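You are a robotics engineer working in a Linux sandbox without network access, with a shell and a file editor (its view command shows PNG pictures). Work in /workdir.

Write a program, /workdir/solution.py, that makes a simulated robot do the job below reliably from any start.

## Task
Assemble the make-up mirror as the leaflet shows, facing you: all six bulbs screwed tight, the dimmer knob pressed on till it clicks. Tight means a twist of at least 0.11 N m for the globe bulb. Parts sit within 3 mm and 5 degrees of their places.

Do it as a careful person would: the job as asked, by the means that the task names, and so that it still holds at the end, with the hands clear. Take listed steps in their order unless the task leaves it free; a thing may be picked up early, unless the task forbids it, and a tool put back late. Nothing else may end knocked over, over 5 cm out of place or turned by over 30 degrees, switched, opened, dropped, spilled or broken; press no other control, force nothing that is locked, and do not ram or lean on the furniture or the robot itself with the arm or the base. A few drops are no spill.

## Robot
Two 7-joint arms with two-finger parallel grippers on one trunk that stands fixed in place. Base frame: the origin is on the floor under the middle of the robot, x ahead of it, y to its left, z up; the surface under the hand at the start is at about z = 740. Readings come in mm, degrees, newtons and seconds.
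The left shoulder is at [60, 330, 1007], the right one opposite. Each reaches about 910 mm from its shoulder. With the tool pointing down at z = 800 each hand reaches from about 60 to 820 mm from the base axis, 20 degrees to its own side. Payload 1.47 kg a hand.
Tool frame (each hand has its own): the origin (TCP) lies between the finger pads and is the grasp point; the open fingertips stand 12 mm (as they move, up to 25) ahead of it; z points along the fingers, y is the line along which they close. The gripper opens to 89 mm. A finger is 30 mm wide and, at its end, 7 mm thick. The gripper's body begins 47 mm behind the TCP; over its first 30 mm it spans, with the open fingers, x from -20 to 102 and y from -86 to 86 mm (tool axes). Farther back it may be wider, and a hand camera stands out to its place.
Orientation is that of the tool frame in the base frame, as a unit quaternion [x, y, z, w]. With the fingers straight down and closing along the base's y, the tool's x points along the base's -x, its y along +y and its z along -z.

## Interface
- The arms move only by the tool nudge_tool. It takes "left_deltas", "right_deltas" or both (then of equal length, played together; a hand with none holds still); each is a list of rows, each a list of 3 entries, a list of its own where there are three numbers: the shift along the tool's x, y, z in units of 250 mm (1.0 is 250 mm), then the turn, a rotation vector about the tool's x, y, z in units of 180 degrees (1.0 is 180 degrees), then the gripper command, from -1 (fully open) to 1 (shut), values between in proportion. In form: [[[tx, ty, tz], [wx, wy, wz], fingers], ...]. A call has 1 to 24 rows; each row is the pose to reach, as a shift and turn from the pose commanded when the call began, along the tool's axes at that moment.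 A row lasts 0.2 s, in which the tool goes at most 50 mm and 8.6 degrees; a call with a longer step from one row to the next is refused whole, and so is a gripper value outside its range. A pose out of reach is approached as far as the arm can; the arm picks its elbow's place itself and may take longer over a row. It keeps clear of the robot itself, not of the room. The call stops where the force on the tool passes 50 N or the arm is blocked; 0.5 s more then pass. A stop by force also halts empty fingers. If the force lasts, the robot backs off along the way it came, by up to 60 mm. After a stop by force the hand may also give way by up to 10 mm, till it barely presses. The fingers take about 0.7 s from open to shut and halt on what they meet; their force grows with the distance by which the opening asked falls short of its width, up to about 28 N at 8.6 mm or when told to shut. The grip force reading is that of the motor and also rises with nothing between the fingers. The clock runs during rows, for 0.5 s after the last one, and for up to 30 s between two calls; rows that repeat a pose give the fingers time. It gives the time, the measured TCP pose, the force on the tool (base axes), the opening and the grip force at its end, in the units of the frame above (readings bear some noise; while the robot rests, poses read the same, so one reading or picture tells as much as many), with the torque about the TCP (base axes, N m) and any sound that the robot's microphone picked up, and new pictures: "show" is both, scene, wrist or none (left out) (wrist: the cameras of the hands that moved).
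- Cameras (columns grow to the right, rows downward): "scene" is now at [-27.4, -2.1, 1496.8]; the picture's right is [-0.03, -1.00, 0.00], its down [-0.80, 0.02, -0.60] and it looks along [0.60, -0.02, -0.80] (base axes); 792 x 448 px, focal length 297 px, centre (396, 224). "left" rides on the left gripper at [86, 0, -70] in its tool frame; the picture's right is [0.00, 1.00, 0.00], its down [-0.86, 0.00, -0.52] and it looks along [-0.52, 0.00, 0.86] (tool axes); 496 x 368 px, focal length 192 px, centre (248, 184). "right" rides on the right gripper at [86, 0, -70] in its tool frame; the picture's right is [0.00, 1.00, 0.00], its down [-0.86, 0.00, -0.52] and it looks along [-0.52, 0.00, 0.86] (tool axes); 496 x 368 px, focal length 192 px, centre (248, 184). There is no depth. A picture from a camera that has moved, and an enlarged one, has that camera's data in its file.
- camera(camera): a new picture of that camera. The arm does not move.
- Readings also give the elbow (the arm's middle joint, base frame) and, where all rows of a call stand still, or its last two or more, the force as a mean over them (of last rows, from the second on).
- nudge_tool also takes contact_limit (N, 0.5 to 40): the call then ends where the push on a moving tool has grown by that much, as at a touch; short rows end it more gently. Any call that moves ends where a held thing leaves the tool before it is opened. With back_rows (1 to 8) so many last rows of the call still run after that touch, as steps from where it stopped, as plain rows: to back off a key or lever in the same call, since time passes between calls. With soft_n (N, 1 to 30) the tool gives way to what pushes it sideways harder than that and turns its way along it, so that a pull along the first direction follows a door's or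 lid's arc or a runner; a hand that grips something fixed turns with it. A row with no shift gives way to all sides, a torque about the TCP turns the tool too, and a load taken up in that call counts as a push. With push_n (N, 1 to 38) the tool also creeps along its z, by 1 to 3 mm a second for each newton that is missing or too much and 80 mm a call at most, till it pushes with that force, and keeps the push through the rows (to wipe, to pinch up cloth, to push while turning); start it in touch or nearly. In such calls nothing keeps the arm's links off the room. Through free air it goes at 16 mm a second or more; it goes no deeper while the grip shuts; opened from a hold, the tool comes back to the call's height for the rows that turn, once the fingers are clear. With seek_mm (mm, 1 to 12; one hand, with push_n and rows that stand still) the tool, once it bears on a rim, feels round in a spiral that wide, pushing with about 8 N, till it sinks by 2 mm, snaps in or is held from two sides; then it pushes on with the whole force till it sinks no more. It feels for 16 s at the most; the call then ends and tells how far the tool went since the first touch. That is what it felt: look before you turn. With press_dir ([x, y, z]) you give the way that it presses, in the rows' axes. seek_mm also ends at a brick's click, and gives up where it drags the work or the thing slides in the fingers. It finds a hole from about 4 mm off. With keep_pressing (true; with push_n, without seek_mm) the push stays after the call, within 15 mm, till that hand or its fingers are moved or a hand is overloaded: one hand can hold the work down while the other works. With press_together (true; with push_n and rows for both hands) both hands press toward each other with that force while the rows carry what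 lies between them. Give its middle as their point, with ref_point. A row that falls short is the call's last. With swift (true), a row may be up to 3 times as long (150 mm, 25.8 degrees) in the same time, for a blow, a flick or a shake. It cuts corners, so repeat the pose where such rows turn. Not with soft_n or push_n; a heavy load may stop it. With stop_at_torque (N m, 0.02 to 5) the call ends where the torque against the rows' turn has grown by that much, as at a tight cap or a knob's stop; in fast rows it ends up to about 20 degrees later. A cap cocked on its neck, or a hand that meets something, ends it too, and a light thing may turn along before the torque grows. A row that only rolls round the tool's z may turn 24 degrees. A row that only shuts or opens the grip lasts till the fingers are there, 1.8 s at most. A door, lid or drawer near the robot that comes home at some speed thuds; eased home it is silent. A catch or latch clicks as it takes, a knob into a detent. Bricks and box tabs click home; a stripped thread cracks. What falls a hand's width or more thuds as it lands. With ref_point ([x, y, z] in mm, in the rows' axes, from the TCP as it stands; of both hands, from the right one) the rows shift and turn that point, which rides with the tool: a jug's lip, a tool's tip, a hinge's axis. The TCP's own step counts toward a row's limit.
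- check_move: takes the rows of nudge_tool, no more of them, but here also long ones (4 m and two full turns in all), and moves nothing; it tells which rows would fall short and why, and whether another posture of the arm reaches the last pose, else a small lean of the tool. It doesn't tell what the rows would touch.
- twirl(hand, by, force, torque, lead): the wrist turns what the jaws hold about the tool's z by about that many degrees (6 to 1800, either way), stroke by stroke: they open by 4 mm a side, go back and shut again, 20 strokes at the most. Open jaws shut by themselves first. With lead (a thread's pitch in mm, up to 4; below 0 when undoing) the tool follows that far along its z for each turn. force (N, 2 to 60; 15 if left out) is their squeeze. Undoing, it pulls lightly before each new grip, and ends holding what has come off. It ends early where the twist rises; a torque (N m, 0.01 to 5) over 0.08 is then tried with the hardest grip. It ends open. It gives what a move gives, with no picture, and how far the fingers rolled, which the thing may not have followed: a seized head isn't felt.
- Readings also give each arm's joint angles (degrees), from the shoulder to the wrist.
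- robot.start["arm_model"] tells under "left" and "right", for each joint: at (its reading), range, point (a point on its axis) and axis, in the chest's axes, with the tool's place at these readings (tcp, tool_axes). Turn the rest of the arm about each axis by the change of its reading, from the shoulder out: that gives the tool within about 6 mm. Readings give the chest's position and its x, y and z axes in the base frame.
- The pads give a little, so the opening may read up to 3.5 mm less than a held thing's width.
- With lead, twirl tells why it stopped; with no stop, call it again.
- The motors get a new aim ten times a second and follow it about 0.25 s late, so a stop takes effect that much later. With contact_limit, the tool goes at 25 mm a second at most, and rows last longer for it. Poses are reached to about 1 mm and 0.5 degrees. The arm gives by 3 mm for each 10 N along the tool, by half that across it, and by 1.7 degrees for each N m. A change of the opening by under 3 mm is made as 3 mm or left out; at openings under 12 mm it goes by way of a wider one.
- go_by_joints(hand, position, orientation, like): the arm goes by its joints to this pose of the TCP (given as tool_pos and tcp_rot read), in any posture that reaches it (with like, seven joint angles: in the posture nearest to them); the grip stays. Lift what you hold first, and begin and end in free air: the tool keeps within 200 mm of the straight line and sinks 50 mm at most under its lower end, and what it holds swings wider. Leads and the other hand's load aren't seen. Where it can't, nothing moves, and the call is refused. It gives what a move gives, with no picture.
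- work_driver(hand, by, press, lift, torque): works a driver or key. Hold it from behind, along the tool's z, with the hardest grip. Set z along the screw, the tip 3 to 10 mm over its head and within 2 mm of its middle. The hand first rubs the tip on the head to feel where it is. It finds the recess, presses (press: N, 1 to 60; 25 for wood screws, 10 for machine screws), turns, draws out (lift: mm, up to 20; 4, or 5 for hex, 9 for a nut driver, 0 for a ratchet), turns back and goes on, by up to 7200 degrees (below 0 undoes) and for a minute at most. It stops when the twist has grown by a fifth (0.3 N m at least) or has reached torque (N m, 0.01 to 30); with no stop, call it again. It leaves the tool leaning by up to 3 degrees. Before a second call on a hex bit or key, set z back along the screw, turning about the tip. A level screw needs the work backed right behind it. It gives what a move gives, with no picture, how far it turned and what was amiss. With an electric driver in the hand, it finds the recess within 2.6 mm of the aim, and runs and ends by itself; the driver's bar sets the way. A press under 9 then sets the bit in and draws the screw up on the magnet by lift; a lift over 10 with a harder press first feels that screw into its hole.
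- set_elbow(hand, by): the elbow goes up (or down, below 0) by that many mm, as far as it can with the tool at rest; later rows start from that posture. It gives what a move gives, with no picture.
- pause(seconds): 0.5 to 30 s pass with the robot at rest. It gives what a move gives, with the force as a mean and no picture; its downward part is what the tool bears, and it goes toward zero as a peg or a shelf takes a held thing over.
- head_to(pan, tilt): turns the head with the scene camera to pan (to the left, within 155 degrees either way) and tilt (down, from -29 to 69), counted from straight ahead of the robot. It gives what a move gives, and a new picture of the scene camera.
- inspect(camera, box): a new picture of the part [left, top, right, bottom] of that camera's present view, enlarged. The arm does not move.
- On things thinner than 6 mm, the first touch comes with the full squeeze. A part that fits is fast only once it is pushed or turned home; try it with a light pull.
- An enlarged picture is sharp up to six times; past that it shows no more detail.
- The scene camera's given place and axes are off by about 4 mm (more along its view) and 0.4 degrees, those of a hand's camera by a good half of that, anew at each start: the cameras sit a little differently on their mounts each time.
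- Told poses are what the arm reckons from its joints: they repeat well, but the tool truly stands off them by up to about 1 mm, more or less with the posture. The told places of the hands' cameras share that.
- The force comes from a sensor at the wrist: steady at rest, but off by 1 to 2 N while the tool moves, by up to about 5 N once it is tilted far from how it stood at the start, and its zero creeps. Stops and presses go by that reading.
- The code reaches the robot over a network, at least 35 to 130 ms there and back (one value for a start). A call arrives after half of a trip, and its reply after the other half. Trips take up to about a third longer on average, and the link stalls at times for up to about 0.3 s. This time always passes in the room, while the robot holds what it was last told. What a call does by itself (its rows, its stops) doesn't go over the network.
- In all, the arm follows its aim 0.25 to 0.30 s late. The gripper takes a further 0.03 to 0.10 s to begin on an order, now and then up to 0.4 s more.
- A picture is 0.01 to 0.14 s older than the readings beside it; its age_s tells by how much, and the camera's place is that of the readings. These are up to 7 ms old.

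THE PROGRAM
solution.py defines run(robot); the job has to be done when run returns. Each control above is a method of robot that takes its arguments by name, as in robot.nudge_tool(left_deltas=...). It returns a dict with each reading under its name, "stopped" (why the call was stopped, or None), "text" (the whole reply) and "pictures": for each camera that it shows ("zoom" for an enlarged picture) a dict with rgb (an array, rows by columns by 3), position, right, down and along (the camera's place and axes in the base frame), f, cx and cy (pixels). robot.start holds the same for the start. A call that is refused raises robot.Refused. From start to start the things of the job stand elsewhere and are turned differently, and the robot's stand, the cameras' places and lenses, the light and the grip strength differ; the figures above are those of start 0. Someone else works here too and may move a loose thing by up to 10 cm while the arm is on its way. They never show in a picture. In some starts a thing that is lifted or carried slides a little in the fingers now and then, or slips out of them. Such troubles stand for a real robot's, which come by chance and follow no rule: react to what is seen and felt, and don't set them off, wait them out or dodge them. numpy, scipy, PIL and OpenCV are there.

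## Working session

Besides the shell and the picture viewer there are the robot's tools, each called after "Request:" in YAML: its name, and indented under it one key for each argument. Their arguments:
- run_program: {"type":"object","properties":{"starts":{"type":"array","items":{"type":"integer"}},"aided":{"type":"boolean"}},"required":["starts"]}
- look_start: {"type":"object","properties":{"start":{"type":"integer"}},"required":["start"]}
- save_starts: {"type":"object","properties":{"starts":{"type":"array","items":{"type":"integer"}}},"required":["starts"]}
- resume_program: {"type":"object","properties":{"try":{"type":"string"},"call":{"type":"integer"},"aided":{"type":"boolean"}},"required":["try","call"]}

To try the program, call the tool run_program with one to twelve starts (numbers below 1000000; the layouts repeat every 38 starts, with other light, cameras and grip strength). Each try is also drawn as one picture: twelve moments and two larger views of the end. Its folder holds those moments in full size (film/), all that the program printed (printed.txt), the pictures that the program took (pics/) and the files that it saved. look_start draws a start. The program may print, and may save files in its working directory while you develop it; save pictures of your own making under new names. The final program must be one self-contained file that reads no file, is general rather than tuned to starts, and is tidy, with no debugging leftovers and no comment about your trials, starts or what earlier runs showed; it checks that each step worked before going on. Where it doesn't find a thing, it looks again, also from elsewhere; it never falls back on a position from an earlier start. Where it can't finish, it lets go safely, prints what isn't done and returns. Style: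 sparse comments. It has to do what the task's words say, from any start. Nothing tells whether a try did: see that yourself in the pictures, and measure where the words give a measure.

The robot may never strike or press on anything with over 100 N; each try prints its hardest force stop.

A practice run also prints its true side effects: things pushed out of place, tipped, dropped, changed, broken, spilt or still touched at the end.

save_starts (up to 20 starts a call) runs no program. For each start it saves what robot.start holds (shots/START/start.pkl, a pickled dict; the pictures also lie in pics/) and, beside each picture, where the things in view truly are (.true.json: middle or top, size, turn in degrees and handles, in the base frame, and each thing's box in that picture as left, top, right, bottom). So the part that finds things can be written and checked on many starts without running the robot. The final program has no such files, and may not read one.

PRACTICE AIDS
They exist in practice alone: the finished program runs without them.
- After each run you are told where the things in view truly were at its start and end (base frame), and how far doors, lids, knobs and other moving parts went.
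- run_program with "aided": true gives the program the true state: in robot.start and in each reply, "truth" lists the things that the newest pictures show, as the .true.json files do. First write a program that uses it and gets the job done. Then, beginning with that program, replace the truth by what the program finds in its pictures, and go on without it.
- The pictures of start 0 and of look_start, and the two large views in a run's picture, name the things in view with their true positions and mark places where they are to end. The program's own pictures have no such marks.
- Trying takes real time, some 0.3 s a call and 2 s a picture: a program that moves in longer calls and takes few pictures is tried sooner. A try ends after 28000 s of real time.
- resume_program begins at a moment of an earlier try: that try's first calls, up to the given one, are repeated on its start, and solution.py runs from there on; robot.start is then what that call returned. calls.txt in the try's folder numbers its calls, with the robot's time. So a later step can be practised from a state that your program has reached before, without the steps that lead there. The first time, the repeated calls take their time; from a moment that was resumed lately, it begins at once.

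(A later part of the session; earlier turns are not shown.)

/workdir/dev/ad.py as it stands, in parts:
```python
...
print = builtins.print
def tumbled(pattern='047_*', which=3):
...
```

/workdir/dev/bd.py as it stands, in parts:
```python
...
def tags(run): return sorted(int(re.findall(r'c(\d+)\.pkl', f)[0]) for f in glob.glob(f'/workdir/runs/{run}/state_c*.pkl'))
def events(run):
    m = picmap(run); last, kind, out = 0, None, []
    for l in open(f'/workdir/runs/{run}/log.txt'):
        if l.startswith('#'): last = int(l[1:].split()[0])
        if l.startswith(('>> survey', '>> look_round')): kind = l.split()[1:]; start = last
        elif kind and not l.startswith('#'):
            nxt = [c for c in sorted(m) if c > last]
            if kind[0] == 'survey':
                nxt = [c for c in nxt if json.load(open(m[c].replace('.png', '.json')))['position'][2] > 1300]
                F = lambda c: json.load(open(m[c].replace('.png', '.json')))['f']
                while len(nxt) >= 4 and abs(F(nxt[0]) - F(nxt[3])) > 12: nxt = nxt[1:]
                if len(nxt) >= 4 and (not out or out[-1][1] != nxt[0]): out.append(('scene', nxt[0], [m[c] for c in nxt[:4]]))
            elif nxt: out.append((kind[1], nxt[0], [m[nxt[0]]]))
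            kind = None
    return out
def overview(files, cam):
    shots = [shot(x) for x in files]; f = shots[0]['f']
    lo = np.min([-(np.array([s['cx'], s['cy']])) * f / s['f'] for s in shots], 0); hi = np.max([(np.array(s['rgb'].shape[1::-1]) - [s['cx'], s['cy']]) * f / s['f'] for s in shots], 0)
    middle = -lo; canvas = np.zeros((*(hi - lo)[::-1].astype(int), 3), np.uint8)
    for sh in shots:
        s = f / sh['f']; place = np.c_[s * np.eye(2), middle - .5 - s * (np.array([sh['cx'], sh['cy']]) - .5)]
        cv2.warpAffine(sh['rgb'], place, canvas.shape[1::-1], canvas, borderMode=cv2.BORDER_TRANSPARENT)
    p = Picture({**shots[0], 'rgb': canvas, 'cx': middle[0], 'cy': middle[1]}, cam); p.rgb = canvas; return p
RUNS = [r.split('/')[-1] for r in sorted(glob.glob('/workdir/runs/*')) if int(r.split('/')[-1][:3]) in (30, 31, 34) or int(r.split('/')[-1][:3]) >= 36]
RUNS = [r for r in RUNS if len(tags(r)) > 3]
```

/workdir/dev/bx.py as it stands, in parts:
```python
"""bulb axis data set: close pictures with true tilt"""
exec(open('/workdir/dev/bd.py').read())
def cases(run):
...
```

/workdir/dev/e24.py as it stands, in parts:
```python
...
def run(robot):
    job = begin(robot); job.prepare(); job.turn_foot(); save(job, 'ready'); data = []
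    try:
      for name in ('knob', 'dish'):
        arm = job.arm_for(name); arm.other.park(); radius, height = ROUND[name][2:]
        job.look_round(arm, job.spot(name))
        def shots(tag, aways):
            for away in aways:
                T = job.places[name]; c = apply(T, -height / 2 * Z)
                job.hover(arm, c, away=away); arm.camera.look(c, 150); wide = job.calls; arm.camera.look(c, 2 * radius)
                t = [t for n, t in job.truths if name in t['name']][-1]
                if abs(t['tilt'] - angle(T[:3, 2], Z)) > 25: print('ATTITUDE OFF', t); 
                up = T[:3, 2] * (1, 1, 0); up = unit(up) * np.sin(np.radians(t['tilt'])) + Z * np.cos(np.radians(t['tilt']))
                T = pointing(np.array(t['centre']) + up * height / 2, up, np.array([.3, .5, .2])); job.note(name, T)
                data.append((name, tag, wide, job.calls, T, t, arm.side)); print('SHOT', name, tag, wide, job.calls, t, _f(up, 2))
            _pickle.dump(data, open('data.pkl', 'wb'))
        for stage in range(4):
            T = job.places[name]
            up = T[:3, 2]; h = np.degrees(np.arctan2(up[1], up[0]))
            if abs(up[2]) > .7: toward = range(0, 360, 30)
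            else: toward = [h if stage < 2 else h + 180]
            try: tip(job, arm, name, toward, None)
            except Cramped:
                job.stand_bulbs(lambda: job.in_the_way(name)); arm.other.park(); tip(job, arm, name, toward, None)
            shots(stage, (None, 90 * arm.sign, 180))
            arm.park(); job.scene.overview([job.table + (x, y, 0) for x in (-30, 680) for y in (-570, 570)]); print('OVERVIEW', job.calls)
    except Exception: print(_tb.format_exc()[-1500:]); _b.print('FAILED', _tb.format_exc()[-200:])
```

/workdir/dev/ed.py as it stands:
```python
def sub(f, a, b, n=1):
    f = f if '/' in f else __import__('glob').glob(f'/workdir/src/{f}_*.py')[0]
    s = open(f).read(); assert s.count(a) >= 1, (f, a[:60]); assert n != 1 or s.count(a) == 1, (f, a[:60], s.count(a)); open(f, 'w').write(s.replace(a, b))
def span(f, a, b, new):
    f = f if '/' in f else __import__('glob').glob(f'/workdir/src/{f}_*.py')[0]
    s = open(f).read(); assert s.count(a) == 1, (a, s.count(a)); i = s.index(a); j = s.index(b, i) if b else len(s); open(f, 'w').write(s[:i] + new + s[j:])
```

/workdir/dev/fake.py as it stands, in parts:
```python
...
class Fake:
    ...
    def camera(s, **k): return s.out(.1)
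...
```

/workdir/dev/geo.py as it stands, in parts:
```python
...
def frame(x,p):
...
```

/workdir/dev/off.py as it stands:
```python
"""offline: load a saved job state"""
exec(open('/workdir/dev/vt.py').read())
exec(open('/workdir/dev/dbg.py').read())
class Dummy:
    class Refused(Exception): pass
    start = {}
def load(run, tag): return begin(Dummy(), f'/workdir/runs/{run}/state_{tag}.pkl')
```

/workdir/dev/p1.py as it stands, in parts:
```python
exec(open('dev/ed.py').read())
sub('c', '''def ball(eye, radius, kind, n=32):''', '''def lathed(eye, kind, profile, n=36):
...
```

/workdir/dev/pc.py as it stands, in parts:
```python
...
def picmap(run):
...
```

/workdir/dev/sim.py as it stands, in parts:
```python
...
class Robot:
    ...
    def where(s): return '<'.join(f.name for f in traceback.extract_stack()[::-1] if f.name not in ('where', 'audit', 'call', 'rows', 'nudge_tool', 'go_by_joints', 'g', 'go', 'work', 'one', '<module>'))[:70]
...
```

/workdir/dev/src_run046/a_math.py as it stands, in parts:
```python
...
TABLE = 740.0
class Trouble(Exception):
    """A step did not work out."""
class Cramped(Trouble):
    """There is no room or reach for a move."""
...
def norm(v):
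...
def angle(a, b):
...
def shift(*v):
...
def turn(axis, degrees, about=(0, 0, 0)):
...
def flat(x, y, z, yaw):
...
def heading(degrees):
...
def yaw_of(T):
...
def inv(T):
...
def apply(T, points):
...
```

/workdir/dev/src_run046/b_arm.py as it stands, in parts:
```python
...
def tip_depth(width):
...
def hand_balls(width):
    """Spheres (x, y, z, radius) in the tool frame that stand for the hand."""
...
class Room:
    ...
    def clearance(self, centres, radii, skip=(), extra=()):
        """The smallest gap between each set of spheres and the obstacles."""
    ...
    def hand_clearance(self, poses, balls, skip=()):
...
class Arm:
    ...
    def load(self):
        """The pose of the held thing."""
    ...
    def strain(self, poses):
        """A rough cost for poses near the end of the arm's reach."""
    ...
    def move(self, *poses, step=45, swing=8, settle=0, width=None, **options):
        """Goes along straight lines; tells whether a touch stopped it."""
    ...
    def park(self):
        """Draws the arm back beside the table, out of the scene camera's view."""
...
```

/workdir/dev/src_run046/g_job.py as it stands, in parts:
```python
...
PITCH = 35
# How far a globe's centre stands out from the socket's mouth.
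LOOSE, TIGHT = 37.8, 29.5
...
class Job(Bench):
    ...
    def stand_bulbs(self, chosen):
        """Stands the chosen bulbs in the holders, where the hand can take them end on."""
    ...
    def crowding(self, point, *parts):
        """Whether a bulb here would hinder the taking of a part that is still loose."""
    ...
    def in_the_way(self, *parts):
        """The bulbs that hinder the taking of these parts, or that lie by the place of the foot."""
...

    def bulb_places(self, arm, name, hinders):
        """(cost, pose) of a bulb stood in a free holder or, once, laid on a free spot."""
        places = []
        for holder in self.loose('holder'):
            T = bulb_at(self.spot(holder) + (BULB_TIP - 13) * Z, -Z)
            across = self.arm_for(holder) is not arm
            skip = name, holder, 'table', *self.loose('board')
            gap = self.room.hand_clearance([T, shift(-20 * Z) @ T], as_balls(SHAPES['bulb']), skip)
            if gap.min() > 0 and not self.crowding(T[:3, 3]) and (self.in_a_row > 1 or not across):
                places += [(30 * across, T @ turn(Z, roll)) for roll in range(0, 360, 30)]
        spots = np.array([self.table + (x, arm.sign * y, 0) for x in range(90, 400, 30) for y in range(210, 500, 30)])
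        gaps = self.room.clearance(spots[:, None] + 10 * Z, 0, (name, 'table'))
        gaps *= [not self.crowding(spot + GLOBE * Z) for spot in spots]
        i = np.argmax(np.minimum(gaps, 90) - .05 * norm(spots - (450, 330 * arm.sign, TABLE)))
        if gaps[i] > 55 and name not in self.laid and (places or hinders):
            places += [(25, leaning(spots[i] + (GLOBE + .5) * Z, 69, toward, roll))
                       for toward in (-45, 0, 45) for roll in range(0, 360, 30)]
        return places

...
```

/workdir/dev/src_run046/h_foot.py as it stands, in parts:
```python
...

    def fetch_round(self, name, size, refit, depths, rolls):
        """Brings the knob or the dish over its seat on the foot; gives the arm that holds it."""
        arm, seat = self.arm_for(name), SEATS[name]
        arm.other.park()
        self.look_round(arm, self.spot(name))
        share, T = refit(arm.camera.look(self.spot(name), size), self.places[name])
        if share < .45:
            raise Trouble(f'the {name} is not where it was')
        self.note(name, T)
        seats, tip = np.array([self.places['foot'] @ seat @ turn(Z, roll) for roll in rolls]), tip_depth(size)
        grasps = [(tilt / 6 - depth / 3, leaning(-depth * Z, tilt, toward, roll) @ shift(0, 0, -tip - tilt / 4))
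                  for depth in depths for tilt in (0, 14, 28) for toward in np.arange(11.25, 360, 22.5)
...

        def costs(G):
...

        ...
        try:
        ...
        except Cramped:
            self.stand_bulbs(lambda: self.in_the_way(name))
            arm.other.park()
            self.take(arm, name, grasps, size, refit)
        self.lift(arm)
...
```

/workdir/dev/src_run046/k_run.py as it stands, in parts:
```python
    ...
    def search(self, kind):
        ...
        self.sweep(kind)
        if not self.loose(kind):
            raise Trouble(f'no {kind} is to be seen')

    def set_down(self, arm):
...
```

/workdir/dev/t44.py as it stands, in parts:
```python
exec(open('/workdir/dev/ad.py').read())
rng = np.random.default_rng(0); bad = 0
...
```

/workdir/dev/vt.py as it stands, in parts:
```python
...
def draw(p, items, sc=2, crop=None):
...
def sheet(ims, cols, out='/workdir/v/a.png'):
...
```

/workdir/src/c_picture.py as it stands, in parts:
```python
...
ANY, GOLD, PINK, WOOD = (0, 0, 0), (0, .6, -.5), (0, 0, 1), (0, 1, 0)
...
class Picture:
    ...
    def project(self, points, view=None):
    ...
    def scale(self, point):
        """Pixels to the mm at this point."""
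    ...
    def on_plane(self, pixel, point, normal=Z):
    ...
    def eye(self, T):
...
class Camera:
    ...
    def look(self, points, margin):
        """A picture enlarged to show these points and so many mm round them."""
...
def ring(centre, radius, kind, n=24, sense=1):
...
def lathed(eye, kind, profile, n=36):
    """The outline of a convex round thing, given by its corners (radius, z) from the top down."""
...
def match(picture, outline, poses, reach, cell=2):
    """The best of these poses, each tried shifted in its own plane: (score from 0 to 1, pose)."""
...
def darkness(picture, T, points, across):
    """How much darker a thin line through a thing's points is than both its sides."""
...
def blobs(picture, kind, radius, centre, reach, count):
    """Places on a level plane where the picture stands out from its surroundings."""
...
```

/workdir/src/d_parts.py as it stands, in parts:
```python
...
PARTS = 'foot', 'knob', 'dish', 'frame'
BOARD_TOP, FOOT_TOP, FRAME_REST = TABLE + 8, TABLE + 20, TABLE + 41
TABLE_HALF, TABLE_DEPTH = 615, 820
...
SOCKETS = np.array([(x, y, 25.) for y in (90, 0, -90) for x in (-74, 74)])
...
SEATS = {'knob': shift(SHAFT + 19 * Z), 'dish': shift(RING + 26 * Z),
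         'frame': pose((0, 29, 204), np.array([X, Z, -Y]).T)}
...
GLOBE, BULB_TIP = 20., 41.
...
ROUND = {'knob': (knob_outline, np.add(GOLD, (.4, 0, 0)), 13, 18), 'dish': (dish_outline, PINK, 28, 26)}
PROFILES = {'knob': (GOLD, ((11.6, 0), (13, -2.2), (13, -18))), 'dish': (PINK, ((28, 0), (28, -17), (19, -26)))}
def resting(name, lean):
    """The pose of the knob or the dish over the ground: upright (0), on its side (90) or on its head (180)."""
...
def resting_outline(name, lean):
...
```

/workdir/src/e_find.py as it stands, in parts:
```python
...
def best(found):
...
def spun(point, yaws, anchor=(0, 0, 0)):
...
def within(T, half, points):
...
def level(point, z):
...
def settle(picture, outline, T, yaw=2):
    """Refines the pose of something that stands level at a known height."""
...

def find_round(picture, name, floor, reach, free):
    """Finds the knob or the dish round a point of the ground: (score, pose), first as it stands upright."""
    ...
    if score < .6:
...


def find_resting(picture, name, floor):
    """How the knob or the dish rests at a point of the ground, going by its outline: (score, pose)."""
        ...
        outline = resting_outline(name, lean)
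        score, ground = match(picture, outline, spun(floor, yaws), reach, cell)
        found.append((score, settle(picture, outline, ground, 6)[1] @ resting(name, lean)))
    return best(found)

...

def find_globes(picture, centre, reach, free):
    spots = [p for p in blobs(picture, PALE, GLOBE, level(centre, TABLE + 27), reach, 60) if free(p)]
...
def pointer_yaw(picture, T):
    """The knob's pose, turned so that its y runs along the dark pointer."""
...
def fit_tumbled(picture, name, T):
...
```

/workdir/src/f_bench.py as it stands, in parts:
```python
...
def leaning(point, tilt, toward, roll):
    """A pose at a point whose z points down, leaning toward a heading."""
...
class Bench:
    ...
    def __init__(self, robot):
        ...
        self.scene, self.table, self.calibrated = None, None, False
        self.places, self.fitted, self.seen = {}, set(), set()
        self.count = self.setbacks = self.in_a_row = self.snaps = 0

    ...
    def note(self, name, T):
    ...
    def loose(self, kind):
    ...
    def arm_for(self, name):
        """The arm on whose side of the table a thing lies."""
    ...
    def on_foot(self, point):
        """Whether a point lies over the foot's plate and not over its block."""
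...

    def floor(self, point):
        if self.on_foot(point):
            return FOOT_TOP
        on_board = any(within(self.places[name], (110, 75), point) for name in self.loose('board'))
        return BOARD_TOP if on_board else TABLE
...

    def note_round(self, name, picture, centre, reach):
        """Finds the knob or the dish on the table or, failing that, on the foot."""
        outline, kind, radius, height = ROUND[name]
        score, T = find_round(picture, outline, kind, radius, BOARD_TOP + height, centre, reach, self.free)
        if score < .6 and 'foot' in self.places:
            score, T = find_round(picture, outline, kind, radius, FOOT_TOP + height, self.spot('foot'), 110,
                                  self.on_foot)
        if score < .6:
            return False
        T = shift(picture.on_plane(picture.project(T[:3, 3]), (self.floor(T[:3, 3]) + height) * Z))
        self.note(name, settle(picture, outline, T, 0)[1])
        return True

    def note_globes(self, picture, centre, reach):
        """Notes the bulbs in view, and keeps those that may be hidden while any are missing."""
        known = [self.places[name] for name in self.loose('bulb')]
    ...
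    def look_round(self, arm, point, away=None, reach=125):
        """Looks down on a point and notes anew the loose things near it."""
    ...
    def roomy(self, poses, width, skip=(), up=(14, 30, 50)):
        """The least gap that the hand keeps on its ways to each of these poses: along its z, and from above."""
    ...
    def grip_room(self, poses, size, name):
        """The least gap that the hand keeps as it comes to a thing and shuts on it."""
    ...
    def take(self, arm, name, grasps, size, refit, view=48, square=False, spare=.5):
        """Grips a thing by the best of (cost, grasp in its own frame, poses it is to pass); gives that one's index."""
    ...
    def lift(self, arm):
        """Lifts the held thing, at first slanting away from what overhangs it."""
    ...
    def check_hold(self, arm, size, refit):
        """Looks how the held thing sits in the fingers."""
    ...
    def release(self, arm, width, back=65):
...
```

```bash
cd /workdir && cat > dev/p2.py <<'EOF'
exec(open('dev/ed.py').read())
sub('e', '''        score, ground = match(picture, outline, spun(floor, yaws), reach, cell)
        found.append((score, settle(picture, outline, ground, 6)[1] @ resting(name, lean)))
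''', '''        ground = settle(picture, outline, match(picture, outline, spun(floor, yaws), reach, cell)[1], 6)[1]
        found.append((match(picture, outline, [ground], 0, cell)[0], ground @ resting(name, lean)))
''')
EOF
python3 dev/p2.py; python3 dev/t44.py
cat > dev/t45.py <<'EOF'
exec(open('/workdir/dev/ad.py').read())
src = open('/workdir/dev/bd.py').read(); exec(src[src.index('def overview'):src.index('RUNS =')])
for f in sorted(glob.glob('/workdir/runs/047_*/data.pkl')):
    run = f.split('/')[-2]; pm = picmap(run); j = load(run, 'ready'); D = pickle.load(open(f, 'rb'))
    for c in [int(l.split()[1]) for l in open(f'/workdir/runs/{run}/log.txt') if l.startswith('OVERVIEW')]:
        d = max((d for d in D if d[3] < c), key=lambda d: d[3]); name, T = d[0], d[4]
        if name != 'knob': continue
        P = overview([pm[k] for k in range(c - 3, c + 1)], j.scene); mid = apply(T, -9 * Z)
        centre = level(j.table + (330, 0, 0), BOARD_TOP)
        out = []
        for free in (j.free, lambda p: j.free(p) and norm((p - mid)[:2]) > 30):
            outline, kind, radius, height = ROUND[name]
            spots = [p for p in blobs(P, kind, radius, centre + 15 * Z, 700, 16) if free(p)][:6]
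            a = best(match(P, outline, [shift(p + 3 * Z)], 9, 2) for p in spots); b = best(find_resting(P, name, level(p, 748)) for p in spots)
            out.append(' '.join(f'{s:.2f} {norm((apply(K, -9 * Z) - mid)[:2]):4.0f} {angle(K[:3, 2], Z):3.0f} |' if K is not None else '-' for s, K in (a, b)))
        print(run, c, f'{angle(T[:3, 2], Z):3.0f}', *out, sep='  ')
EOF
python3 dev/t45.py
```

```text
047_start456 186 knob 85 s 0.61 err 5 1.5
046_start424 121 knob 90 s 0.89 err 15 1.3
046_start424 136 knob 90 s 0.89 err 15 1.1
046_start424 147 knob 90 s 0.89 err 15 1.5
046_start424 162 knob 90 s 0.89 err 15 1.1
046_start424 176 knob 90 s 0.89 err 15 1.1
043_start380 127 dish 0 s 0.92 err 0 3.1
046_start419 123 dish 0 s 0.93 err 0 2.7
90 cases
047_start456  130   90  0.69    7   0 | 0.94    5  90 |  0.47  165   0 | 0.33  923  90 |
047_start456  164  180  0.75    4   0 | 0.92    4   0 |  0.47  166   0 | 0.31  920  90 |
047_start456  197   85  0.73    8   0 | 0.91    7  90 |  0.47  167   0 | 0.32  923  90 |
047_start456  229    0  0.72    8   0 | 0.94    5   0 |  0.47  165   0 | 0.33  926  90 |
047_start459  117   90  0.47  331   0 | 0.91    7  90 |  0.47  331   0 | 0.58  505  90 |
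047_start459  155  180  0.56    7   0 | 0.95    6   0 |  0.47  331   0 | 0.53  506  90 |
047_start459  194   90  0.53   10   0 | 0.92    6  90 |  0.47  331   0 | 0.55  505  90 |
047_start466  111   90  0.62    8   0 | 0.87    6  90 |  0.47  255   0 | 0.32 1124  90 |
```

```bash
cd /workdir && cat > dev/t46.py <<'EOF'
exec(open('/workdir/dev/bd.py').read())
from multiprocessing import Pool
def true(run, name):
    L = int(run.split('start')[1]) % 38
    for f in glob.glob(f'/workdir/shots/{L}/pics/*.true.json'):
        d = json.load(open(f))
        for t in (d if isinstance(d, list) else d.get('things', d)):
            if name in t['name']: return np.array(t['centre'])
def one(run):
    out = []
    try:
        ev = [e for e in events(run) if e[0] == 'scene'][:2]; j = load(run, f'c{tags(run)[0]}')
        P = overview(ev[1][2], j.scene)
    except Exception as e: return []
    for name in ROUND:
        mid = true(run, name)
        if mid is None: continue
        outline, kind, radius, height = ROUND[name]; centre = level(j.table + (330, 0, 0), BOARD_TOP)
        spots = [p for p in blobs(P, kind, radius, centre + (height - 3) * Z, 700, 16) if j.free(p)][:6]
        A = [match(P, outline, [shift(p + 3 * Z)], .7 * radius, 2) for p in spots]; B = [find_resting(P, name, level(p, 748)) for p in spots]
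        row = []
        for F in (A, B):
            d = [norm((apply(K, -height / 2 * Z) - mid)[:2]) for s, K in F]
            t = best(f for f, e in zip(F, d) if e < 15); row += [t[0], best(f for f, e in zip(F, d) if e > 25)[0]]
        out.append((run, name, *row, t[1] is not None and angle(t[1][:3, 2], Z)))
    return out
with Pool(8) as p: R = sum(p.map(one, RUNS), [])
for name in ROUND:
    S = [r for r in R if r[1] == name]; M = np.array([r[2:] for r in S], float)
    print(name, len(S), 'old true min/med', M[:, 0].min(), np.median(M[:, 0]), 'rival max', M[:, 1].max(), '| new', M[:, 2].min(), np.median(M[:, 2]), M[:, 3].max())
    for r in S:
        if r[4] < .75 or r[5] > .6 or r[2] < .62: print('  ', r[0], np.array(r[2:], float))
EOF
nproc; time python3 dev/t46.py
```

```text
2
knob 54 old true min/med 0.5683413743972778 0.9901596903800964 rival max 0.8248898386955261 | new 0.6405702829360962 0.9008321464061737 0.8454954624176025
   030_start11 [0.99 0.52 0.88 0.82 0.  ]
   030_start3 [  0.99   0.82   0.92   0.77 180.  ]
   031_start4 [0.89 0.61 0.93 0.79 0.  ]
   034_start4 [0.91 0.6  0.93 0.77 0.  ]
   034_start9 [0.88 0.61 0.83 0.85 0.  ]
   036_start50 [ 0.99  0.61  0.77  0.81 90.  ]
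   036_start52 [0.94 0.71 0.91 0.82 0.  ]
   037_start91 [0.99 0.65 0.92 0.83 0.  ]
   037_start94 [ 0.62  0.48  0.81  0.32 90.  ]
   039_start152 [0.99 0.46 0.75 0.33 0.  ]
   039_start163 [0.99 0.52 0.89 0.83 0.  ]
   043_start380 [1.   0.47 0.64 0.34 0.  ]
   043_start384 [  0.91   0.62   0.93   0.79 180.  ]
   043_start389 [  0.9    0.61   0.91   0.84 180.  ]
   043_start392 [1.   0.65 0.77 0.83 0.  ]
   043_start395 [1.   0.64 0.91 0.8  0.  ]
   043_start398 [ 0.58  0.48  0.8   0.26 90.  ]
   046_start398 [ 0.57  0.47  0.8   0.33 90.  ]
   046_start429 [  0.98   0.54   0.89   0.84 180.  ]
dish 54 old true min/med 0.7765926122665405 0.8647087812423706 rival max 0.41915544867515564 | new 0.0 0.8738060593605042 0.5762724876403809
   030_start11 [0.85 0.35 0.   0.44 0.  ]
   031_start2 [0.83 0.32 0.   0.47 0.  ]
   034_start4 [0.89 0.33 0.   0.48 0.  ]
   036_start50 [0.82 0.35 0.   0.48 0.  ]
   037_start93 [0.83 0.31 0.   0.46 0.  ]
   037_start94 [0.87 0.31 0.   0.46 0.  ]
   038_start130 [0.85 0.39 0.   0.44 0.  ]
   038_start19 [0.87 0.32 0.   0.47 0.  ]
   039_start152 [0.86 0.34 0.   0.49 0.  ]
   039_start163 [0.83 0.36 0.   0.43 0.  ]
   043_start382 [0.81 0.32 0.   0.47 0.  ]
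   043_start392 [0.83 0.36 0.   0.41 0.  ]
   043_start393 [0.84 0.37 0.   0.57 0.  ]
   043_start395 [0.79 0.33 0.   0.47 0.  ]
   043_start397 [0.83 0.31 0.   0.46 0.  ]
   046_start393 [0.84 0.37 0.   0.57 0.  ]
   046_start429 [0.87 0.35 0.   0.41 0.  ]
real	1m1.407s
user	1m52.763s
sys	0m7.768s
```

```bash
cd /workdir && cat > dev/t47.py <<'EOF'
s = open('/workdir/dev/t46.py').read(); exec(s[:s.index('def one')])
ims = []
for run, name in [('030_start11', 'knob'), ('030_start3', 'knob'), ('034_start9', 'knob'), ('043_start389', 'knob'), ('030_start11', 'dish'), ('031_start2', 'dish')]:
    ev = [e for e in events(run) if e[0] == 'scene'][:2]; j = load(run, f'c{tags(run)[0]}'); P = overview(ev[1][2], j.scene); mid = true(run, name)
    outline, kind, radius, height = ROUND[name]; centre = level(j.table + (330, 0, 0), BOARD_TOP)
    spots = [p for p in blobs(P, kind, radius, centre + (height - 3) * Z, 700, 16) if j.free(p)][:6]
    B = [find_resting(P, name, level(p, 748)) for p in spots]
    B = [f for f in B if (norm((f[1][:3, 3] - mid)[:2]) > 25) == (name == 'knob')] or B
    s, K = best(B); print(run, name, s, K[:3, 3], mid, angle(K[:3, 2], Z), [(round(float(f[0]), 2), f[1][:3, 3]) for f in B])
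    ims.append(draw(P, [(lambda e: lathed(e, *PROFILES[name]), K)], 4, 400))
sheet(ims, 3)
EOF
python3 dev/t47.py | cut -c1-260
```

```text
030_start11 knob 0.8235719 [665.26 -96.64 760.99] [ 663. -442.  757.] 90.00053110965634 [(0.11, array([ 616.11, -407.07,  761.  ])), (0.81, array([ 664.78, -190.08,  761.  ])), (0.82, array([665.26, -96.64, 760.99])), (0.78, array([662.36, -18.46, 761.  ])), (
030_start3 knob 0.7670656 [ 477.96 -181.42  761.  ] [ 574. -406.  757.] 89.99932485557571 [(0.12, array([ 414.57, -343.23,  761.  ])), (0.11, array([ 575.1 , -328.36,  761.  ])), (0.13, array([467.14, 125.82, 761.  ])), (0.13, array([425.88, 211.64, 761.  ])),
034_start9 knob 0.84549546 [ 568.06 -180.72  761.  ] [ 639. -379.  757.] 89.99951515563717 [(0.15, array([ 539.18, -331.27,  761.  ])), (0.13, array([ 507.13, -422.5 ,  761.  ])), (0.13, array([509.58, 150.56, 761.  ])), (0.85, array([ 568.06, -180.72,  761.  
043_start389 knob 0.8387084 [ 568.14 -182.07  761.  ] [ 639. -379.  757.] 89.99945168311676 [(0.13, array([ 521.51, -361.68,  761.  ])), (0.11, array([ 504.71, -425.77,  761.  ])), (0.84, array([ 568.14, -182.07,  761.  ])), (0.13, array([511.06, 151.81, 761. 
030_start11 dish 0.89639395 [669.47 200.89 776.  ] [673. 203. 761.] 90.00012959794833 [(0.9, array([669.47, 200.89, 776.  ]))]
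031_start2 dish 0.8225548 [532.22 333.83 776.  ] [535. 335. 761.] 90.00022579339684 [(0.82, array([532.22, 333.83, 776.  ]))]
```

View /workdir/v/a.png

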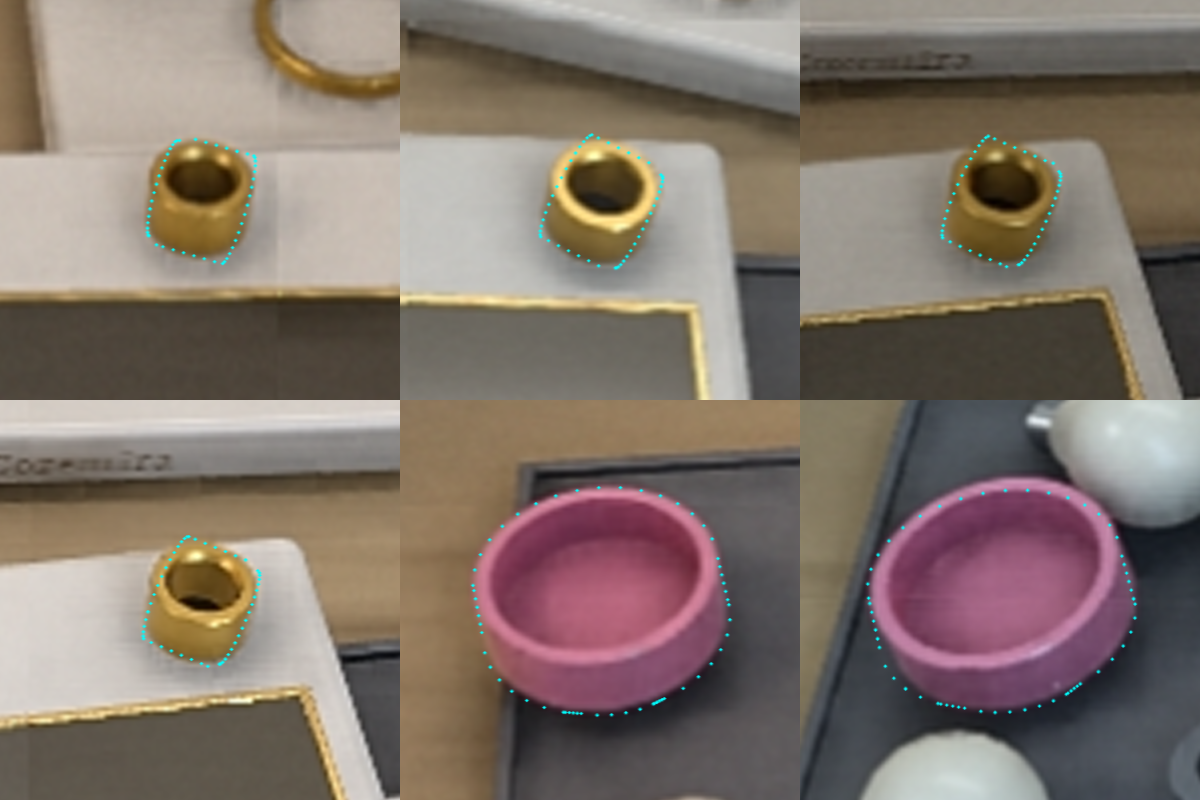

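```bash
cd /workdir && cat > dev/p3.py <<'EOF'
exec(open('dev/ed.py').read())
span('e', 'def find_round(', 'def find_globes', '''def find_round(picture, name, ground, reach, free):
    """Finds the knob or the dish round a point of the ground: (score, the pose that it would have if upright)."""
    outline, kind, radius, height = ROUND[name]
    spots = [p for p in blobs(picture, kind, radius, ground + (height - 3) * Z, reach, 16) if free(p)][:6]
    cell = min(2, 3 / picture.scale(ground))
    score, T = best(match(picture, outline, [shift(p + 3 * Z)], .7 * radius, cell) for p in spots)
    if score < .6 and spots:
        score, T = best(find_resting(picture, name, level(p, ground[2])) for p in spots)
        return score - .1, shift(level(apply(T, -height / 2 * Z), ground[2] + height))
    return score, T


def find_resting(picture, name, ground):
    """How the knob or the dish rests at a point of the ground, going by its outline alone: (score, pose)."""
    reach, cell, found = .8 * ROUND[name][2], min(2, 3 / picture.scale(ground)), []
    for lean in (0, 90, 180) if name == 'knob' else (0, 180):
        outline, guesses = resting_outline(name, lean), spun(ground, range(0, 360, 12) if lean == 90 else (0,))
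        T = settle(picture, outline, match(picture, outline, guesses, reach, cell)[1], 6)[1]
        found.append((match(picture, outline, [T], 0, cell)[0], T @ resting(name, lean)))
    return best(found)


def way_up(picture, name, T):
    """Tells the ends apart: by the dish's inner rim, by the knob's pointer or by the groove under its top."""
    def likeness(K):
        if K[2, 2] < -.7:
            return .55
        if name == 'dish':
            return match(picture, lambda eye: ring(0 * Z, 24.2, ANY, 32), [K], 6, 1)[0]
        if K[2, 2] > .7:
            return 2.2 * darkness(picture, pointer_yaw(picture, K), np.outer(np.linspace(4.5, 10, 12), Y), 2.2 * X)
        groove = ring(-7 * Z, 13, ANY, 48)
        groove = groove[np.argsort(groove[:, 6:9] @ picture.eye(K))[-15:], :3]
        return fit_tumbled(picture, name, K)[0] + darkness(picture, K, groove, Z)

    return max((T, T @ turn(Y, 180, -ROUND[name][3] / 2 * Z)), key=likeness)


''')
sub('f', '''        self.places, self.fitted, self.seen = {}, set(), set()
''', '''        self.places, self.fitted, self.seen, self.empty = {}, set(), set(), []
''')
sub('f', '''    def floor(self, point):
        if self.on_foot(point):
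            return FOOT_TOP
''', '''    def on_frame(self, point):
        T = self.places.get('frame')
        return T is not None and T[2, 2] > .9 and within(T, (96, 118), point)

    def decoy(self, picture, point):
        """Whether a point is seen in line with one of the frame's sockets or with a place that proved empty."""
        sockets = list(apply(self.places['frame'], SOCKETS - 6 * Z)) if 'frame' in self.places else []
        return any(norm(picture.project(p) - picture.project(point)) < 16 * picture.scale(p)
                   for p in sockets + self.empty)

    def floor(self, point):
        if self.on_frame(point):
            return FRAME_TOP
        if self.on_foot(point):
            return FOOT_TOP
''')
sub('d', '''BOARD_TOP, FOOT_TOP, FRAME_REST = TABLE + 8, TABLE + 20, TABLE + 41''', '''BOARD_TOP, FOOT_TOP, FRAME_REST, FRAME_TOP = TABLE + 8, TABLE + 20, TABLE + 41, TABLE + 50''')
span('f', '    def note_round(', '    def note_globes', '''    def note_round(self, name, picture, centre, reach):
        """Finds the knob or the dish on the table or, failing that, on the foot or the lying frame."""
        outline, height, grounds = ROUND[name][0], ROUND[name][3], [(level(centre, BOARD_TOP), reach, self.free)]
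        for thing, top, span, over in (('foot', FOOT_TOP, 110, self.on_foot), ('frame', FRAME_TOP, 150, self.on_frame)):
            if thing in self.places:
                grounds.append((level(self.spot(thing), top), span, over))
        for ground, span, over in grounds:
            score, T = find_round(picture, name, ground, span, lambda p: over(p) and not self.decoy(picture, p))
            if score > .6:
                T = shift(picture.on_plane(picture.project(T[:3, 3]), (self.floor(T[:3, 3]) + height) * Z))
                self.note(name, settle(picture, outline, T, 0)[1])
                return True
        return False

''')
span('g', '''        spots = np.array([self.table + (x, arm.sign * y, 0)''', '''        return places''', '''        gap, spot = self.free_spot(arm, name)
        if gap > 55 and name not in self.laid and (places or hinders):
            places += [(25, leaning(spot + (GLOBE + .5) * Z, 69, toward, roll))
                       for toward in (-45, 0, 45) for roll in range(0, 360, 30)]
''')
sub('g', '''    def bulb_places(self''', '''    def free_spot(self, arm, name):
        """A roomy spot of the table for a thing, on an arm's side: (gap round it, point)."""
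        spots = np.array([self.table + (x, arm.sign * y, 0) for x in range(90, 400, 30) for y in range(210, 500, 30)])
        gaps = self.room.clearance(spots[:, None] + 10 * Z, 0, (name, 'table'))
        gaps *= [not self.crowding(spot + GLOBE * Z) for spot in spots]
        i = np.argmax(np.minimum(gaps, 90) - .05 * norm(spots - (450, 330 * arm.sign, TABLE)))
        return gaps[i], spots[i]

    def bulb_places(self''')
sub('k', '''        if not self.loose(kind):
            raise''', '''        if not self.loose(kind):
            self.empty = []
            raise''')
span('h', '''    def fetch_round(''', '''        seats, tip =''', '''    def see_round(self, arm, name, refit):
        """Looks closely where and how the knob or the dish rests; tells whether it is upright."""
        self.look_round(arm, self.spot(name))
        spot = self.spot(name)
        picture = arm.camera.look(spot, 2 * ROUND[name][2])
        T = way_up(picture, name, find_resting(picture, name, level(spot, self.floor(spot)))[1])
        upright = T[2, 2] > .7
        share, T = refit(picture, self.places[name] if self.places[name][2, 2] > .99 else T) if upright else fit_tumbled(picture, name, T)
        if share < .45:
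            self.empty.append(spot)
            raise Trouble(f'the {name} is not where it was')
        self.note(name, T)
        return upright

    def make_room(self, arm, name):
        T = self.places[name]
        self.stand_bulbs(lambda: self.in_the_way(name))
        arm.other.park()
        self.note(name, T)

    def tipping_grasps(self, name):
        """(cost, grasp, pose over the ground) for each way to turn the tumbled knob or dish toward upright."""
        (radius, height), T = ROUND[name][2:], self.places[name]
        size, middle, on_head, ways = 2 * radius, apply(T, -9 * Z), bool(T[2, 2] < -.7), []
        offsets = [shift(x, 0, z - tip_depth(size)) for z in (8, 5, 3, 1, -1) for x in (0, -3, 3, -6, 6)]
        for toward in range(0, 360, 30) if on_head else [yaw_of(T @ turn(Y, 90))]:
            for tilt, roll, swing in TIPPING[2 * on_head:]:
                E = turn(heading(toward + 90), swing, middle) @ T
                low = apply(E, -height / 2 * Z)[2] - abs(E[2, 2]) * height / 2 - radius * norm(E[:2, 2])
                E = shift(-middle[0], -middle[1], TABLE + 2 - low) @ E
                grasps = inv(T) @ leaning(middle, tilt, toward, roll) @ offsets
                gaps = self.room.hand_clearance(E @ grasps, hand_balls(size + 11), set(self.room.things) - {'table'})
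                clear = np.flatnonzero(np.minimum(gaps, self.grip_room(T @ grasps, size, name)) > .7)
                ways += [(i / 3 - swing / 20, grasps[i], E) for i in clear[:1]]
        return ways

    def tip_round(self, arm, name):
        """Turns the tumbled knob or dish by about a quarter and lets it topple on a free spot."""
        self.make_room(arm, name)
        size, spot, ways = 2 * ROUND[name][2], self.free_spot(arm, name)[1], self.tipping_grasps(name)
        if not ways:
            raise Cramped(f'the {name} is hemmed in')

        def refit(picture, T):
            return fit_tumbled(picture, name, T)

        E = ways[self.take(arm, name, [(cost, G, None) for cost, G, _ in ways], size, refit)][2]
        self.lift(arm)
        self.check_hold(arm, size, refit)
        ends = np.array([flat(*spot[:2], 0, yaw) @ E @ arm.grasp for yaw in range(0, 360, 30)])
        gaps = self.roomy(ends, size + 11, (name, 'table'))
        costs = arm.strain(ends) + np.where(gaps > 2, np.maximum(0, 10 - gaps), np.inf)
        P = ends[arm.reach([(c, [shift(0, 0, 60) @ P, P, P @ shift(0, 0, -65)]) for c, P in zip(costs, ends)])]
        arm.move(shift(0, 0, 8) @ P, step=20)
        arm.move(shift(0, 0, -2) @ P, step=2, settle=1, contact_limit=2.5)
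        self.release(arm, size + 11)

    def fetch_round(self, name, size, refit, depths, rolls):
        """Brings the knob or the dish over its seat on the foot; gives the arm that holds it."""
        arm, seat, tips = self.arm_for(name), SEATS[name], 0
        arm.other.park()
        while not self.see_round(arm, name, refit):
            if tips == 3:
                raise Trouble(f'the {name} does not come upright')
            self.tip_round(arm, name)
            tips += 1
''')
sub('h', '''            self.stand_bulbs(lambda: self.in_the_way(name))
            arm.other.park()
            self.take(arm, name, grasps, size, refit)''', '''            self.make_room(arm, name)
            self.take(arm, name, grasps, size, refit)''')
sub('h', '''        share, T = refit(picture, self.places[name] if self.places[name][2, 2] > .99 else T) if upright else fit_tumbled(picture, name, T)
''', '''        share, T = refit(picture, shift(T[:3, 3])) if upright else fit_tumbled(picture, name, T)
''')
sub('g', '''# How far a globe's centre stands out''', '''# The hand's tilt and roll as it takes a tumbled part, and how far it can then swing that before it meets the table.
TIPPING = (0, 0, 60), (20, 180, 58), (12, 0, 72), (35, 180, 73), (25, 0, 85), (48, 180, 86), (38, 0, 98), (60, 180, 98)
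# How far a globe's centre stands out''')
EOF
python3 dev/p3.py; awk 'length>120 {print FILENAME": "FNR}' src/*.py
cat > dev/t44.py <<'EOF'
exec(open('/workdir/dev/ad.py').read())
rng = np.random.default_rng(0); n = 0
for run, c, name, P, T in tumbled() + upright():
    r, h = ROUND[name][2:]; mid = apply(T, -h / 2 * Z); lean = angle(T[:3, 2], Z)
    floor = mid[2] - (r if 45 < lean < 135 else h / 2)
    floor = min((740, 748, 760), key=lambda f: abs(f - floor))
    for dz in (0, 8, -8):
        s, K = find_resting(P, name, level(mid, floor + dz) + rng.normal(0, 3, 3) * (1, 1, 0))
        K = way_up(P, name, K)
        share, K = {'knob': fit_knob, 'dish': fit_dish}[name](P, shift(K[:3, 3])) if K[2, 2] > .7 else fit_tumbled(P, name, K)
        e = angle(K[:3, 2], T[:3, 2]), norm(apply(K, -h / 2 * Z) - mid)
        if e[0] > 18 or not dz and (e[1] > 2.5 or share < .65): print(run, c, name, dz, f'{lean:.0f} s {s:.2f} share {share:.2f} err {e[0]:.0f} {e[1]:.1f}')
    n += 1
print(n, 'cases')
EOF
python3 dev/t44.py
```

```text
047_start456 119 knob 8 90 s 0.61 share 0.62 err 178 7.7
047_start456 189 knob 8 85 s 0.68 share 0.68 err 177 8.7
047_start459 109 knob 8 90 s 0.59 share 0.64 err 177 7.0
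047_start466 98 knob 8 90 s 0.58 share 0.66 err 177 7.5
047_start466 101 knob 8 90 s 0.60 share 0.68 err 178 7.6
043_start380 127 dish 0 0 s 0.92 share 1.00 err 0 3.6
043_start385 102 dish 0 0 s 0.92 share 1.00 err 0 2.8
046_start419 103 dish 0 0 s 0.93 share 1.00 err 0 2.8
046_start419 123 dish 0 0 s 0.93 share 1.00 err 0 3.2
90 cases
```

```bash
cd /workdir && grep -l "left the tool\|left the fingers\|slipped" runs/*/log.txt; for f in $(grep -l "left the tool\|left the fingers\|slipped" runs/*/log.txt); do echo $f; grep -m2 -B2 "left the tool\|left the fingers" $f | cut -c1-220; done | head -70; ls runs | wc -l; (sh dev/sims.sh 1 > /tmp/sims.txt 2>&1 &) ; cat dev/sims.sh; sed -n 1,200p dev/sim.py | cut -c1-200 | head -90
```

```text
runs/035_start7/log.txt
runs/039_start152/log.txt
runs/046_start424/log.txt
runs/035_start7/log.txt
#24 t=31.6 go_b R like=[-40 -50 0 120 -34 66 16] off=4 p=[267.6 -584.3 1336.7] F=[-2.8 8.8 0.2] T=[0.06 0.01 0.14] op=44.0 q=[-37 -50 4 120 -33 67 17] stops so far: 4, the hardest at 56 N | stopped (right hand): the forc
#25 t=33.1 go_b R like=[-40 -56 0 120 -34 66 16] off=2 p=[217.3 -584.7 1360.6] F=[13.3 21.6 -8.0] T=[0.24 0.21 0.79] op=49.2 q=[-38 -56 0 120 -34 67 16] stops so far: 4, the hardest at 56 N
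#26 t=34.2 go_b R like=[-40 -62 0 120 -34 66 16] off=2 p=[185.8 -577.2 1383.4] F=[-1.2 3.1 0.2] T=[-0.03 0.01 -0.03] op=46.0 q=[-40 -60 0 120 -35 66 17] stops so far: 4, the hardest at 56 N | stopped (right hand): the he
runs/039_start152/log.txt
#445 t=571.9 nudg5 L  p=[437.9 94.9 911.1] F=[0.6 -1.0 -0.5] T=[0.02 0.02 -0.07] op=26.0 q=[103 -89 -90 141 -55 43 -133] 
#446 t=572.9 nudg1 L  p=[437.9 95.0 911.1] F=[0.7 -1.0 -0.5] T=[0.03 0.02 -0.08] op=0.0 q=[103 -89 -90 141 -55 43 -133] 
!! fit_frame: the frame left the fingers
Setback: the frame left the fingers.
runs/046_start424/log.txt
   grasp [-0.5 -0.2 11.7] axis [-0.01 0.01 -1.00]
    knob at [439.3 -186.8 811.2] err [-0.7 0.2 -0.8] yaw 27.4/27.0 tilt 0.6/0 (#104)
#105 t=154.4 nudg16 R  p=[487.9 1.2 864.3] F=[0.0 0.1 0.2] T=[-0.02 0.00 0.00] op=0.0 q=[46 21 -9 107 4 53 47] stopped in row 16 (right hand): the held thing left the tool; the commanded pose is now the measured one
121
# usage: sims.sh seeds...  (two at a time)
cd /workdir; echo "$@" | tr ' ' '\n' | xargs -P 2 -n 1 python3 dev/sim.py 2>&1 | cut -c1-330 | grep -v '^ *$' | awk '{k=$0; sub(/\([0-9]+ /,"(",k)} k!=p && k!=pp {print} {pp=p; p=k}'
"""offline: the whole job on a kinematic robot with perfect sight; tests logic and planning. usage: sim.py seeds..."""
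import sys, traceback
exec(open('/workdir/dev/lay.py').read().split('if __name__')[0])
if not os.path.exists('/workdir/dev/tables.pkl'): pickle.dump([find_table(pic(f'/workdir/shots/{s}/pics/000_scene.png')) for s in range(20)], open('/workdir/dev/tables.pkl', 'wb'))
TABLES = pickle.load(open('/workdir/dev/tables.pkl', 'rb'))
VERBOSE = os.environ.get('V')
class World:
    def __init__(w, seed):
        s = seed % 20; rng = w.rng = np.random.default_rng(seed); L = truth(s); w.start = pickle.load(open(f'/workdir/shots/{s}/start.pkl', 'rb'))
        w.table = TABLES[s]; off = np.zeros(3)
        if seed >= 100:
            new = np.array([rng.choice([180, 225, 272, 272, 323, 368]), rng.choice([-115, -60, 35, 86]), TABLE]); off = new - w.table; w.table = new
        def g(k): return [(np.array(t['centre']) + off, t['yaw'], t['tilt']) for t in L if k in t['name']]
        c, yaw, _ = g('mirror frame')[0]; w.frame = flat(*c[:2], 781, yaw) @ shift(0, 31, 0)
        c, yaw, _ = g('mirror foot')[0]; w.foot = flat(*c[:2], TABLE, yaw)
        B = g('board') or [(w.table + (280, y, 10), -90, 0) for y in (270, -270)]
        w.boards = [flat(*c[:2], BOARD_TOP, yaw + 90) for c, yaw, _ in B]
        w.holders = [apply(T, HOLDERS * [1, -np.sign(T[1, 3] - w.table[1]), 1]) for T in w.boards]
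        w.round = {}
        for k, h in (('knob', 9), ('dish', 13)):
            c, _, _ = g(k)[0]; w.round[k] = flat(*(c + h * Z), rng.uniform(0, 360))
        w.leaflet = flat(*(w.table + (rng.uniform(480, 560), rng.uniform(295, 390), 0)), rng.uniform(-12, 12))
        w.cloth = [(shift(w.table + (440, -490, 20)), (110, 105, 50), 0)]
        room = Room({'table': [(shift(0, 0, TABLE - 500), (2000, 2000, 500), 0)]}); put = lambda n, T: room.things.__setitem__(n, [(T @ S, h, r) for S, h, r in SHAPES[n.split()[0]]])
        put('frame', w.frame); put('rest', w.frame); put('foot', w.foot); put('knob', w.round['knob']); put('dish', w.round['dish'])
        for i, T in enumerate(w.boards): put(f'board {i}', T)
        for i, m in enumerate(np.vstack(w.holders)): put(f'holder {i}', shift(m))
        w.bulbs, body = [], as_balls(SHAPES['bulb'])
        for c, _, tilt in g('globe'):
            if tilt < 20: T = bulb_at(min(np.vstack(w.holders), key=lambda m: norm(m - c)) + 28 * Z, -Z)
            else:
                C = np.array([bulb_at(c - 10.7 * a, a) for h in rng.permutation(72) * 5 for a in [heading(h) * np.sin(np.radians(tilt)) - Z * np.cos(np.radians(tilt))]])
                gap, tip = room.hand_clearance(C, body), room.hand_clearance(C, body[1:])
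                T = C[np.argmax(np.minimum(gap, -1.5) - (.3 * np.maximum(0, tip - 1) if tilt > 76 else 0))]
            w.bulbs.append(T); put(f'bulb {len(w.bulbs)}', T)
class Robot:
    class Refused(Exception): pass
    def __init__(s, w):
        s.start = w.start; s.r = {**w.start, 'text': '', 'stopped': None}; s.t = s.calls = 0; s.notes = []; s.job = None
        s.ch = {h: Chain(s.start['arm_model'][h], pose(s.start['chest position'])) for h in ('left', 'right')}
        s.q = {h: np.radians(s.start[h + '_joint angles']) for h in s.ch}; s.out(0); s.start = {**s.r}
    def out(s, dt):
        s.t += dt; s.calls += 1; s.r = dict(s.r); s.r['t'] = round(s.t, 1)
        for h in s.ch:
            T = s.ch[h].forward(s.q[h][None])[0][0]; s.r[h + '_tool_pos'] = T[:3, 3].tolist(); s.r[h + '_tcp_rot'] = Rotation.from_matrix(T[:3, :3]).as_quat().tolist(); s.r[h + '_joint angles'] = np.d
        return s.r
    def where(s): return '<'.join(f.name for f in traceback.extract_stack()[::-1] if f.name not in ('where', 'audit', 'call', 'rows', 'nudge_tool', 'go_by_joints', 'g', 'go', 'work', 'one', '<module>'
    def audit(s, h, path):
        arm = getattr(s.job, h); w = s.where()
        a, b = arm.gaps(path, ('foot', 'frame', 'table', *s.job.loose('holder'), *s.job.loose('board'), *s.job.fitted) if not 'reach' in w and not 'park' in w else ('foot',) * (arm.held == 'frame'))
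        if a.min() < 5 or b.min() < -2.5 and not any(k in w for k in ('hand_over', 'raise_frame', 'lay_frame')): s.notes.append(f'[{h[0]} arm {a.min():.0f} hand {b.min():.0f} {w}]')
        if VERBOSE: print(f'#{s.calls} t={s.t:.0f} {h[0]} {s.ch[h].forward(path[-1:])[0][0][:3, 3].round()} q {np.degrees(path[-1]).round()} gaps {a.min():.0f} {b.min():.0f} {w}')
    def nudge_tool(s, **k):
        s.r['text'] = 'heard: snap' if k.get('push_n') == 12 else ''
        for h in s.ch:
            if h + '_deltas' not in k: continue
            rows = k[h + '_deltas']; assert len(rows) <= 24; arm = getattr(s.job, h); T = s.ch[h].forward(s.q[h][None])[0][0]
            P = [T @ motion(np.r_[np.array(r[0]) * 250, np.array(r[1]) * 180]) for r in rows]
            path, miss = s.ch[h].follow(s.q[h][None], P)
            bad = (path[0] < s.ch[h].limits[:, 0]).any(1) | (path[0] > s.ch[h].limits[:, 1]).any(1)
            if miss[0] > 2 or bad.any():
                s.notes.append(f'[{h[0]} REACH {miss[0]:.0f} {s.where()}]'); s.r['text'] = 'out of reach'; path = path[:, :max(1, bad.argmax())]
            s.q[h] = path[0, -1]; width = round(89 * (1 - rows[-1][2]) / 2, 1)
            if width > 0: s.r[h + '_opening'] = width
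            elif 'grip' in s.where():
                f = sys._getframe()
                while f.f_code.co_name != 'grip': f = f.f_back
                f = f.f_back; n = f.f_code.co_name
                s.r[h + '_opening'] = f.f_locals['size'] - 1.5 if n == 'take' else 38.5 if n == 'regrip' else 33 if n == 'raise_frame' and s.r[h + '_opening'] > 40 else 17
            if len(rows) > 1: s.audit(h, path[0])
        return s.out(.2 * len(rows) + .7)
    def go_by_joints(s, hand, position, orientation, like):
        a, like = s.q[hand], np.radians(like); T = s.ch[hand].forward(like[None])[0][0]
        q = s.ch[hand].solve(T, like[None] + W.rng.normal(0, .04, (1, 7))); s.q[hand] = q[0] if len(q) and np.abs(q[0] - like).max() < .3 else like; s.r['text'] = ''
        s.audit(hand, a + (s.q[hand] - a) * np.linspace(0, 1, 40)[:, None]); return s.out(1 + np.degrees(np.abs(a - like).max()) / 50)
    def head_to(s, **k): return {**s.out(1), 'pictures': {'scene': s.start['pictures']['scene']}}
class Picture(Picture):
    def __init__(s, shot, camera): s.camera, s.told, s.f, s.middle = camera, camera.carrier() @ camera.offset, 300, np.zeros(2)
Camera.look = Camera.overview = lambda s, *a: Picture(None, s)
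Bench.check_board = lambda *a: None
def near(L, p): return min(L, key=lambda T: norm(T[:3, 3] - p))
find_table = lambda p: W.table
find_cloth = lambda *a: W.cloth
find_leaflet = lambda *a: (.9, W.leaflet)
find_frame = lambda *a: (.9, W.frame)
find_foot = lambda *a: (.9, W.foot)
find_boards = lambda *a: [(.9, T) for T in W.boards]
holders_on = lambda p, T: min(W.holders, key=lambda H: norm(H[0] - T[:3, 3]))
find_round = lambda p, outline, *a: (.9, W.round['knob' if outline is knob_outline else 'dish'])
find_globes = lambda p, c, reach, free: [(.9, shift(T[:3, 3])) for T in W.bulbs if norm((T[:3, 3] - c)[:2]) < reach]
```

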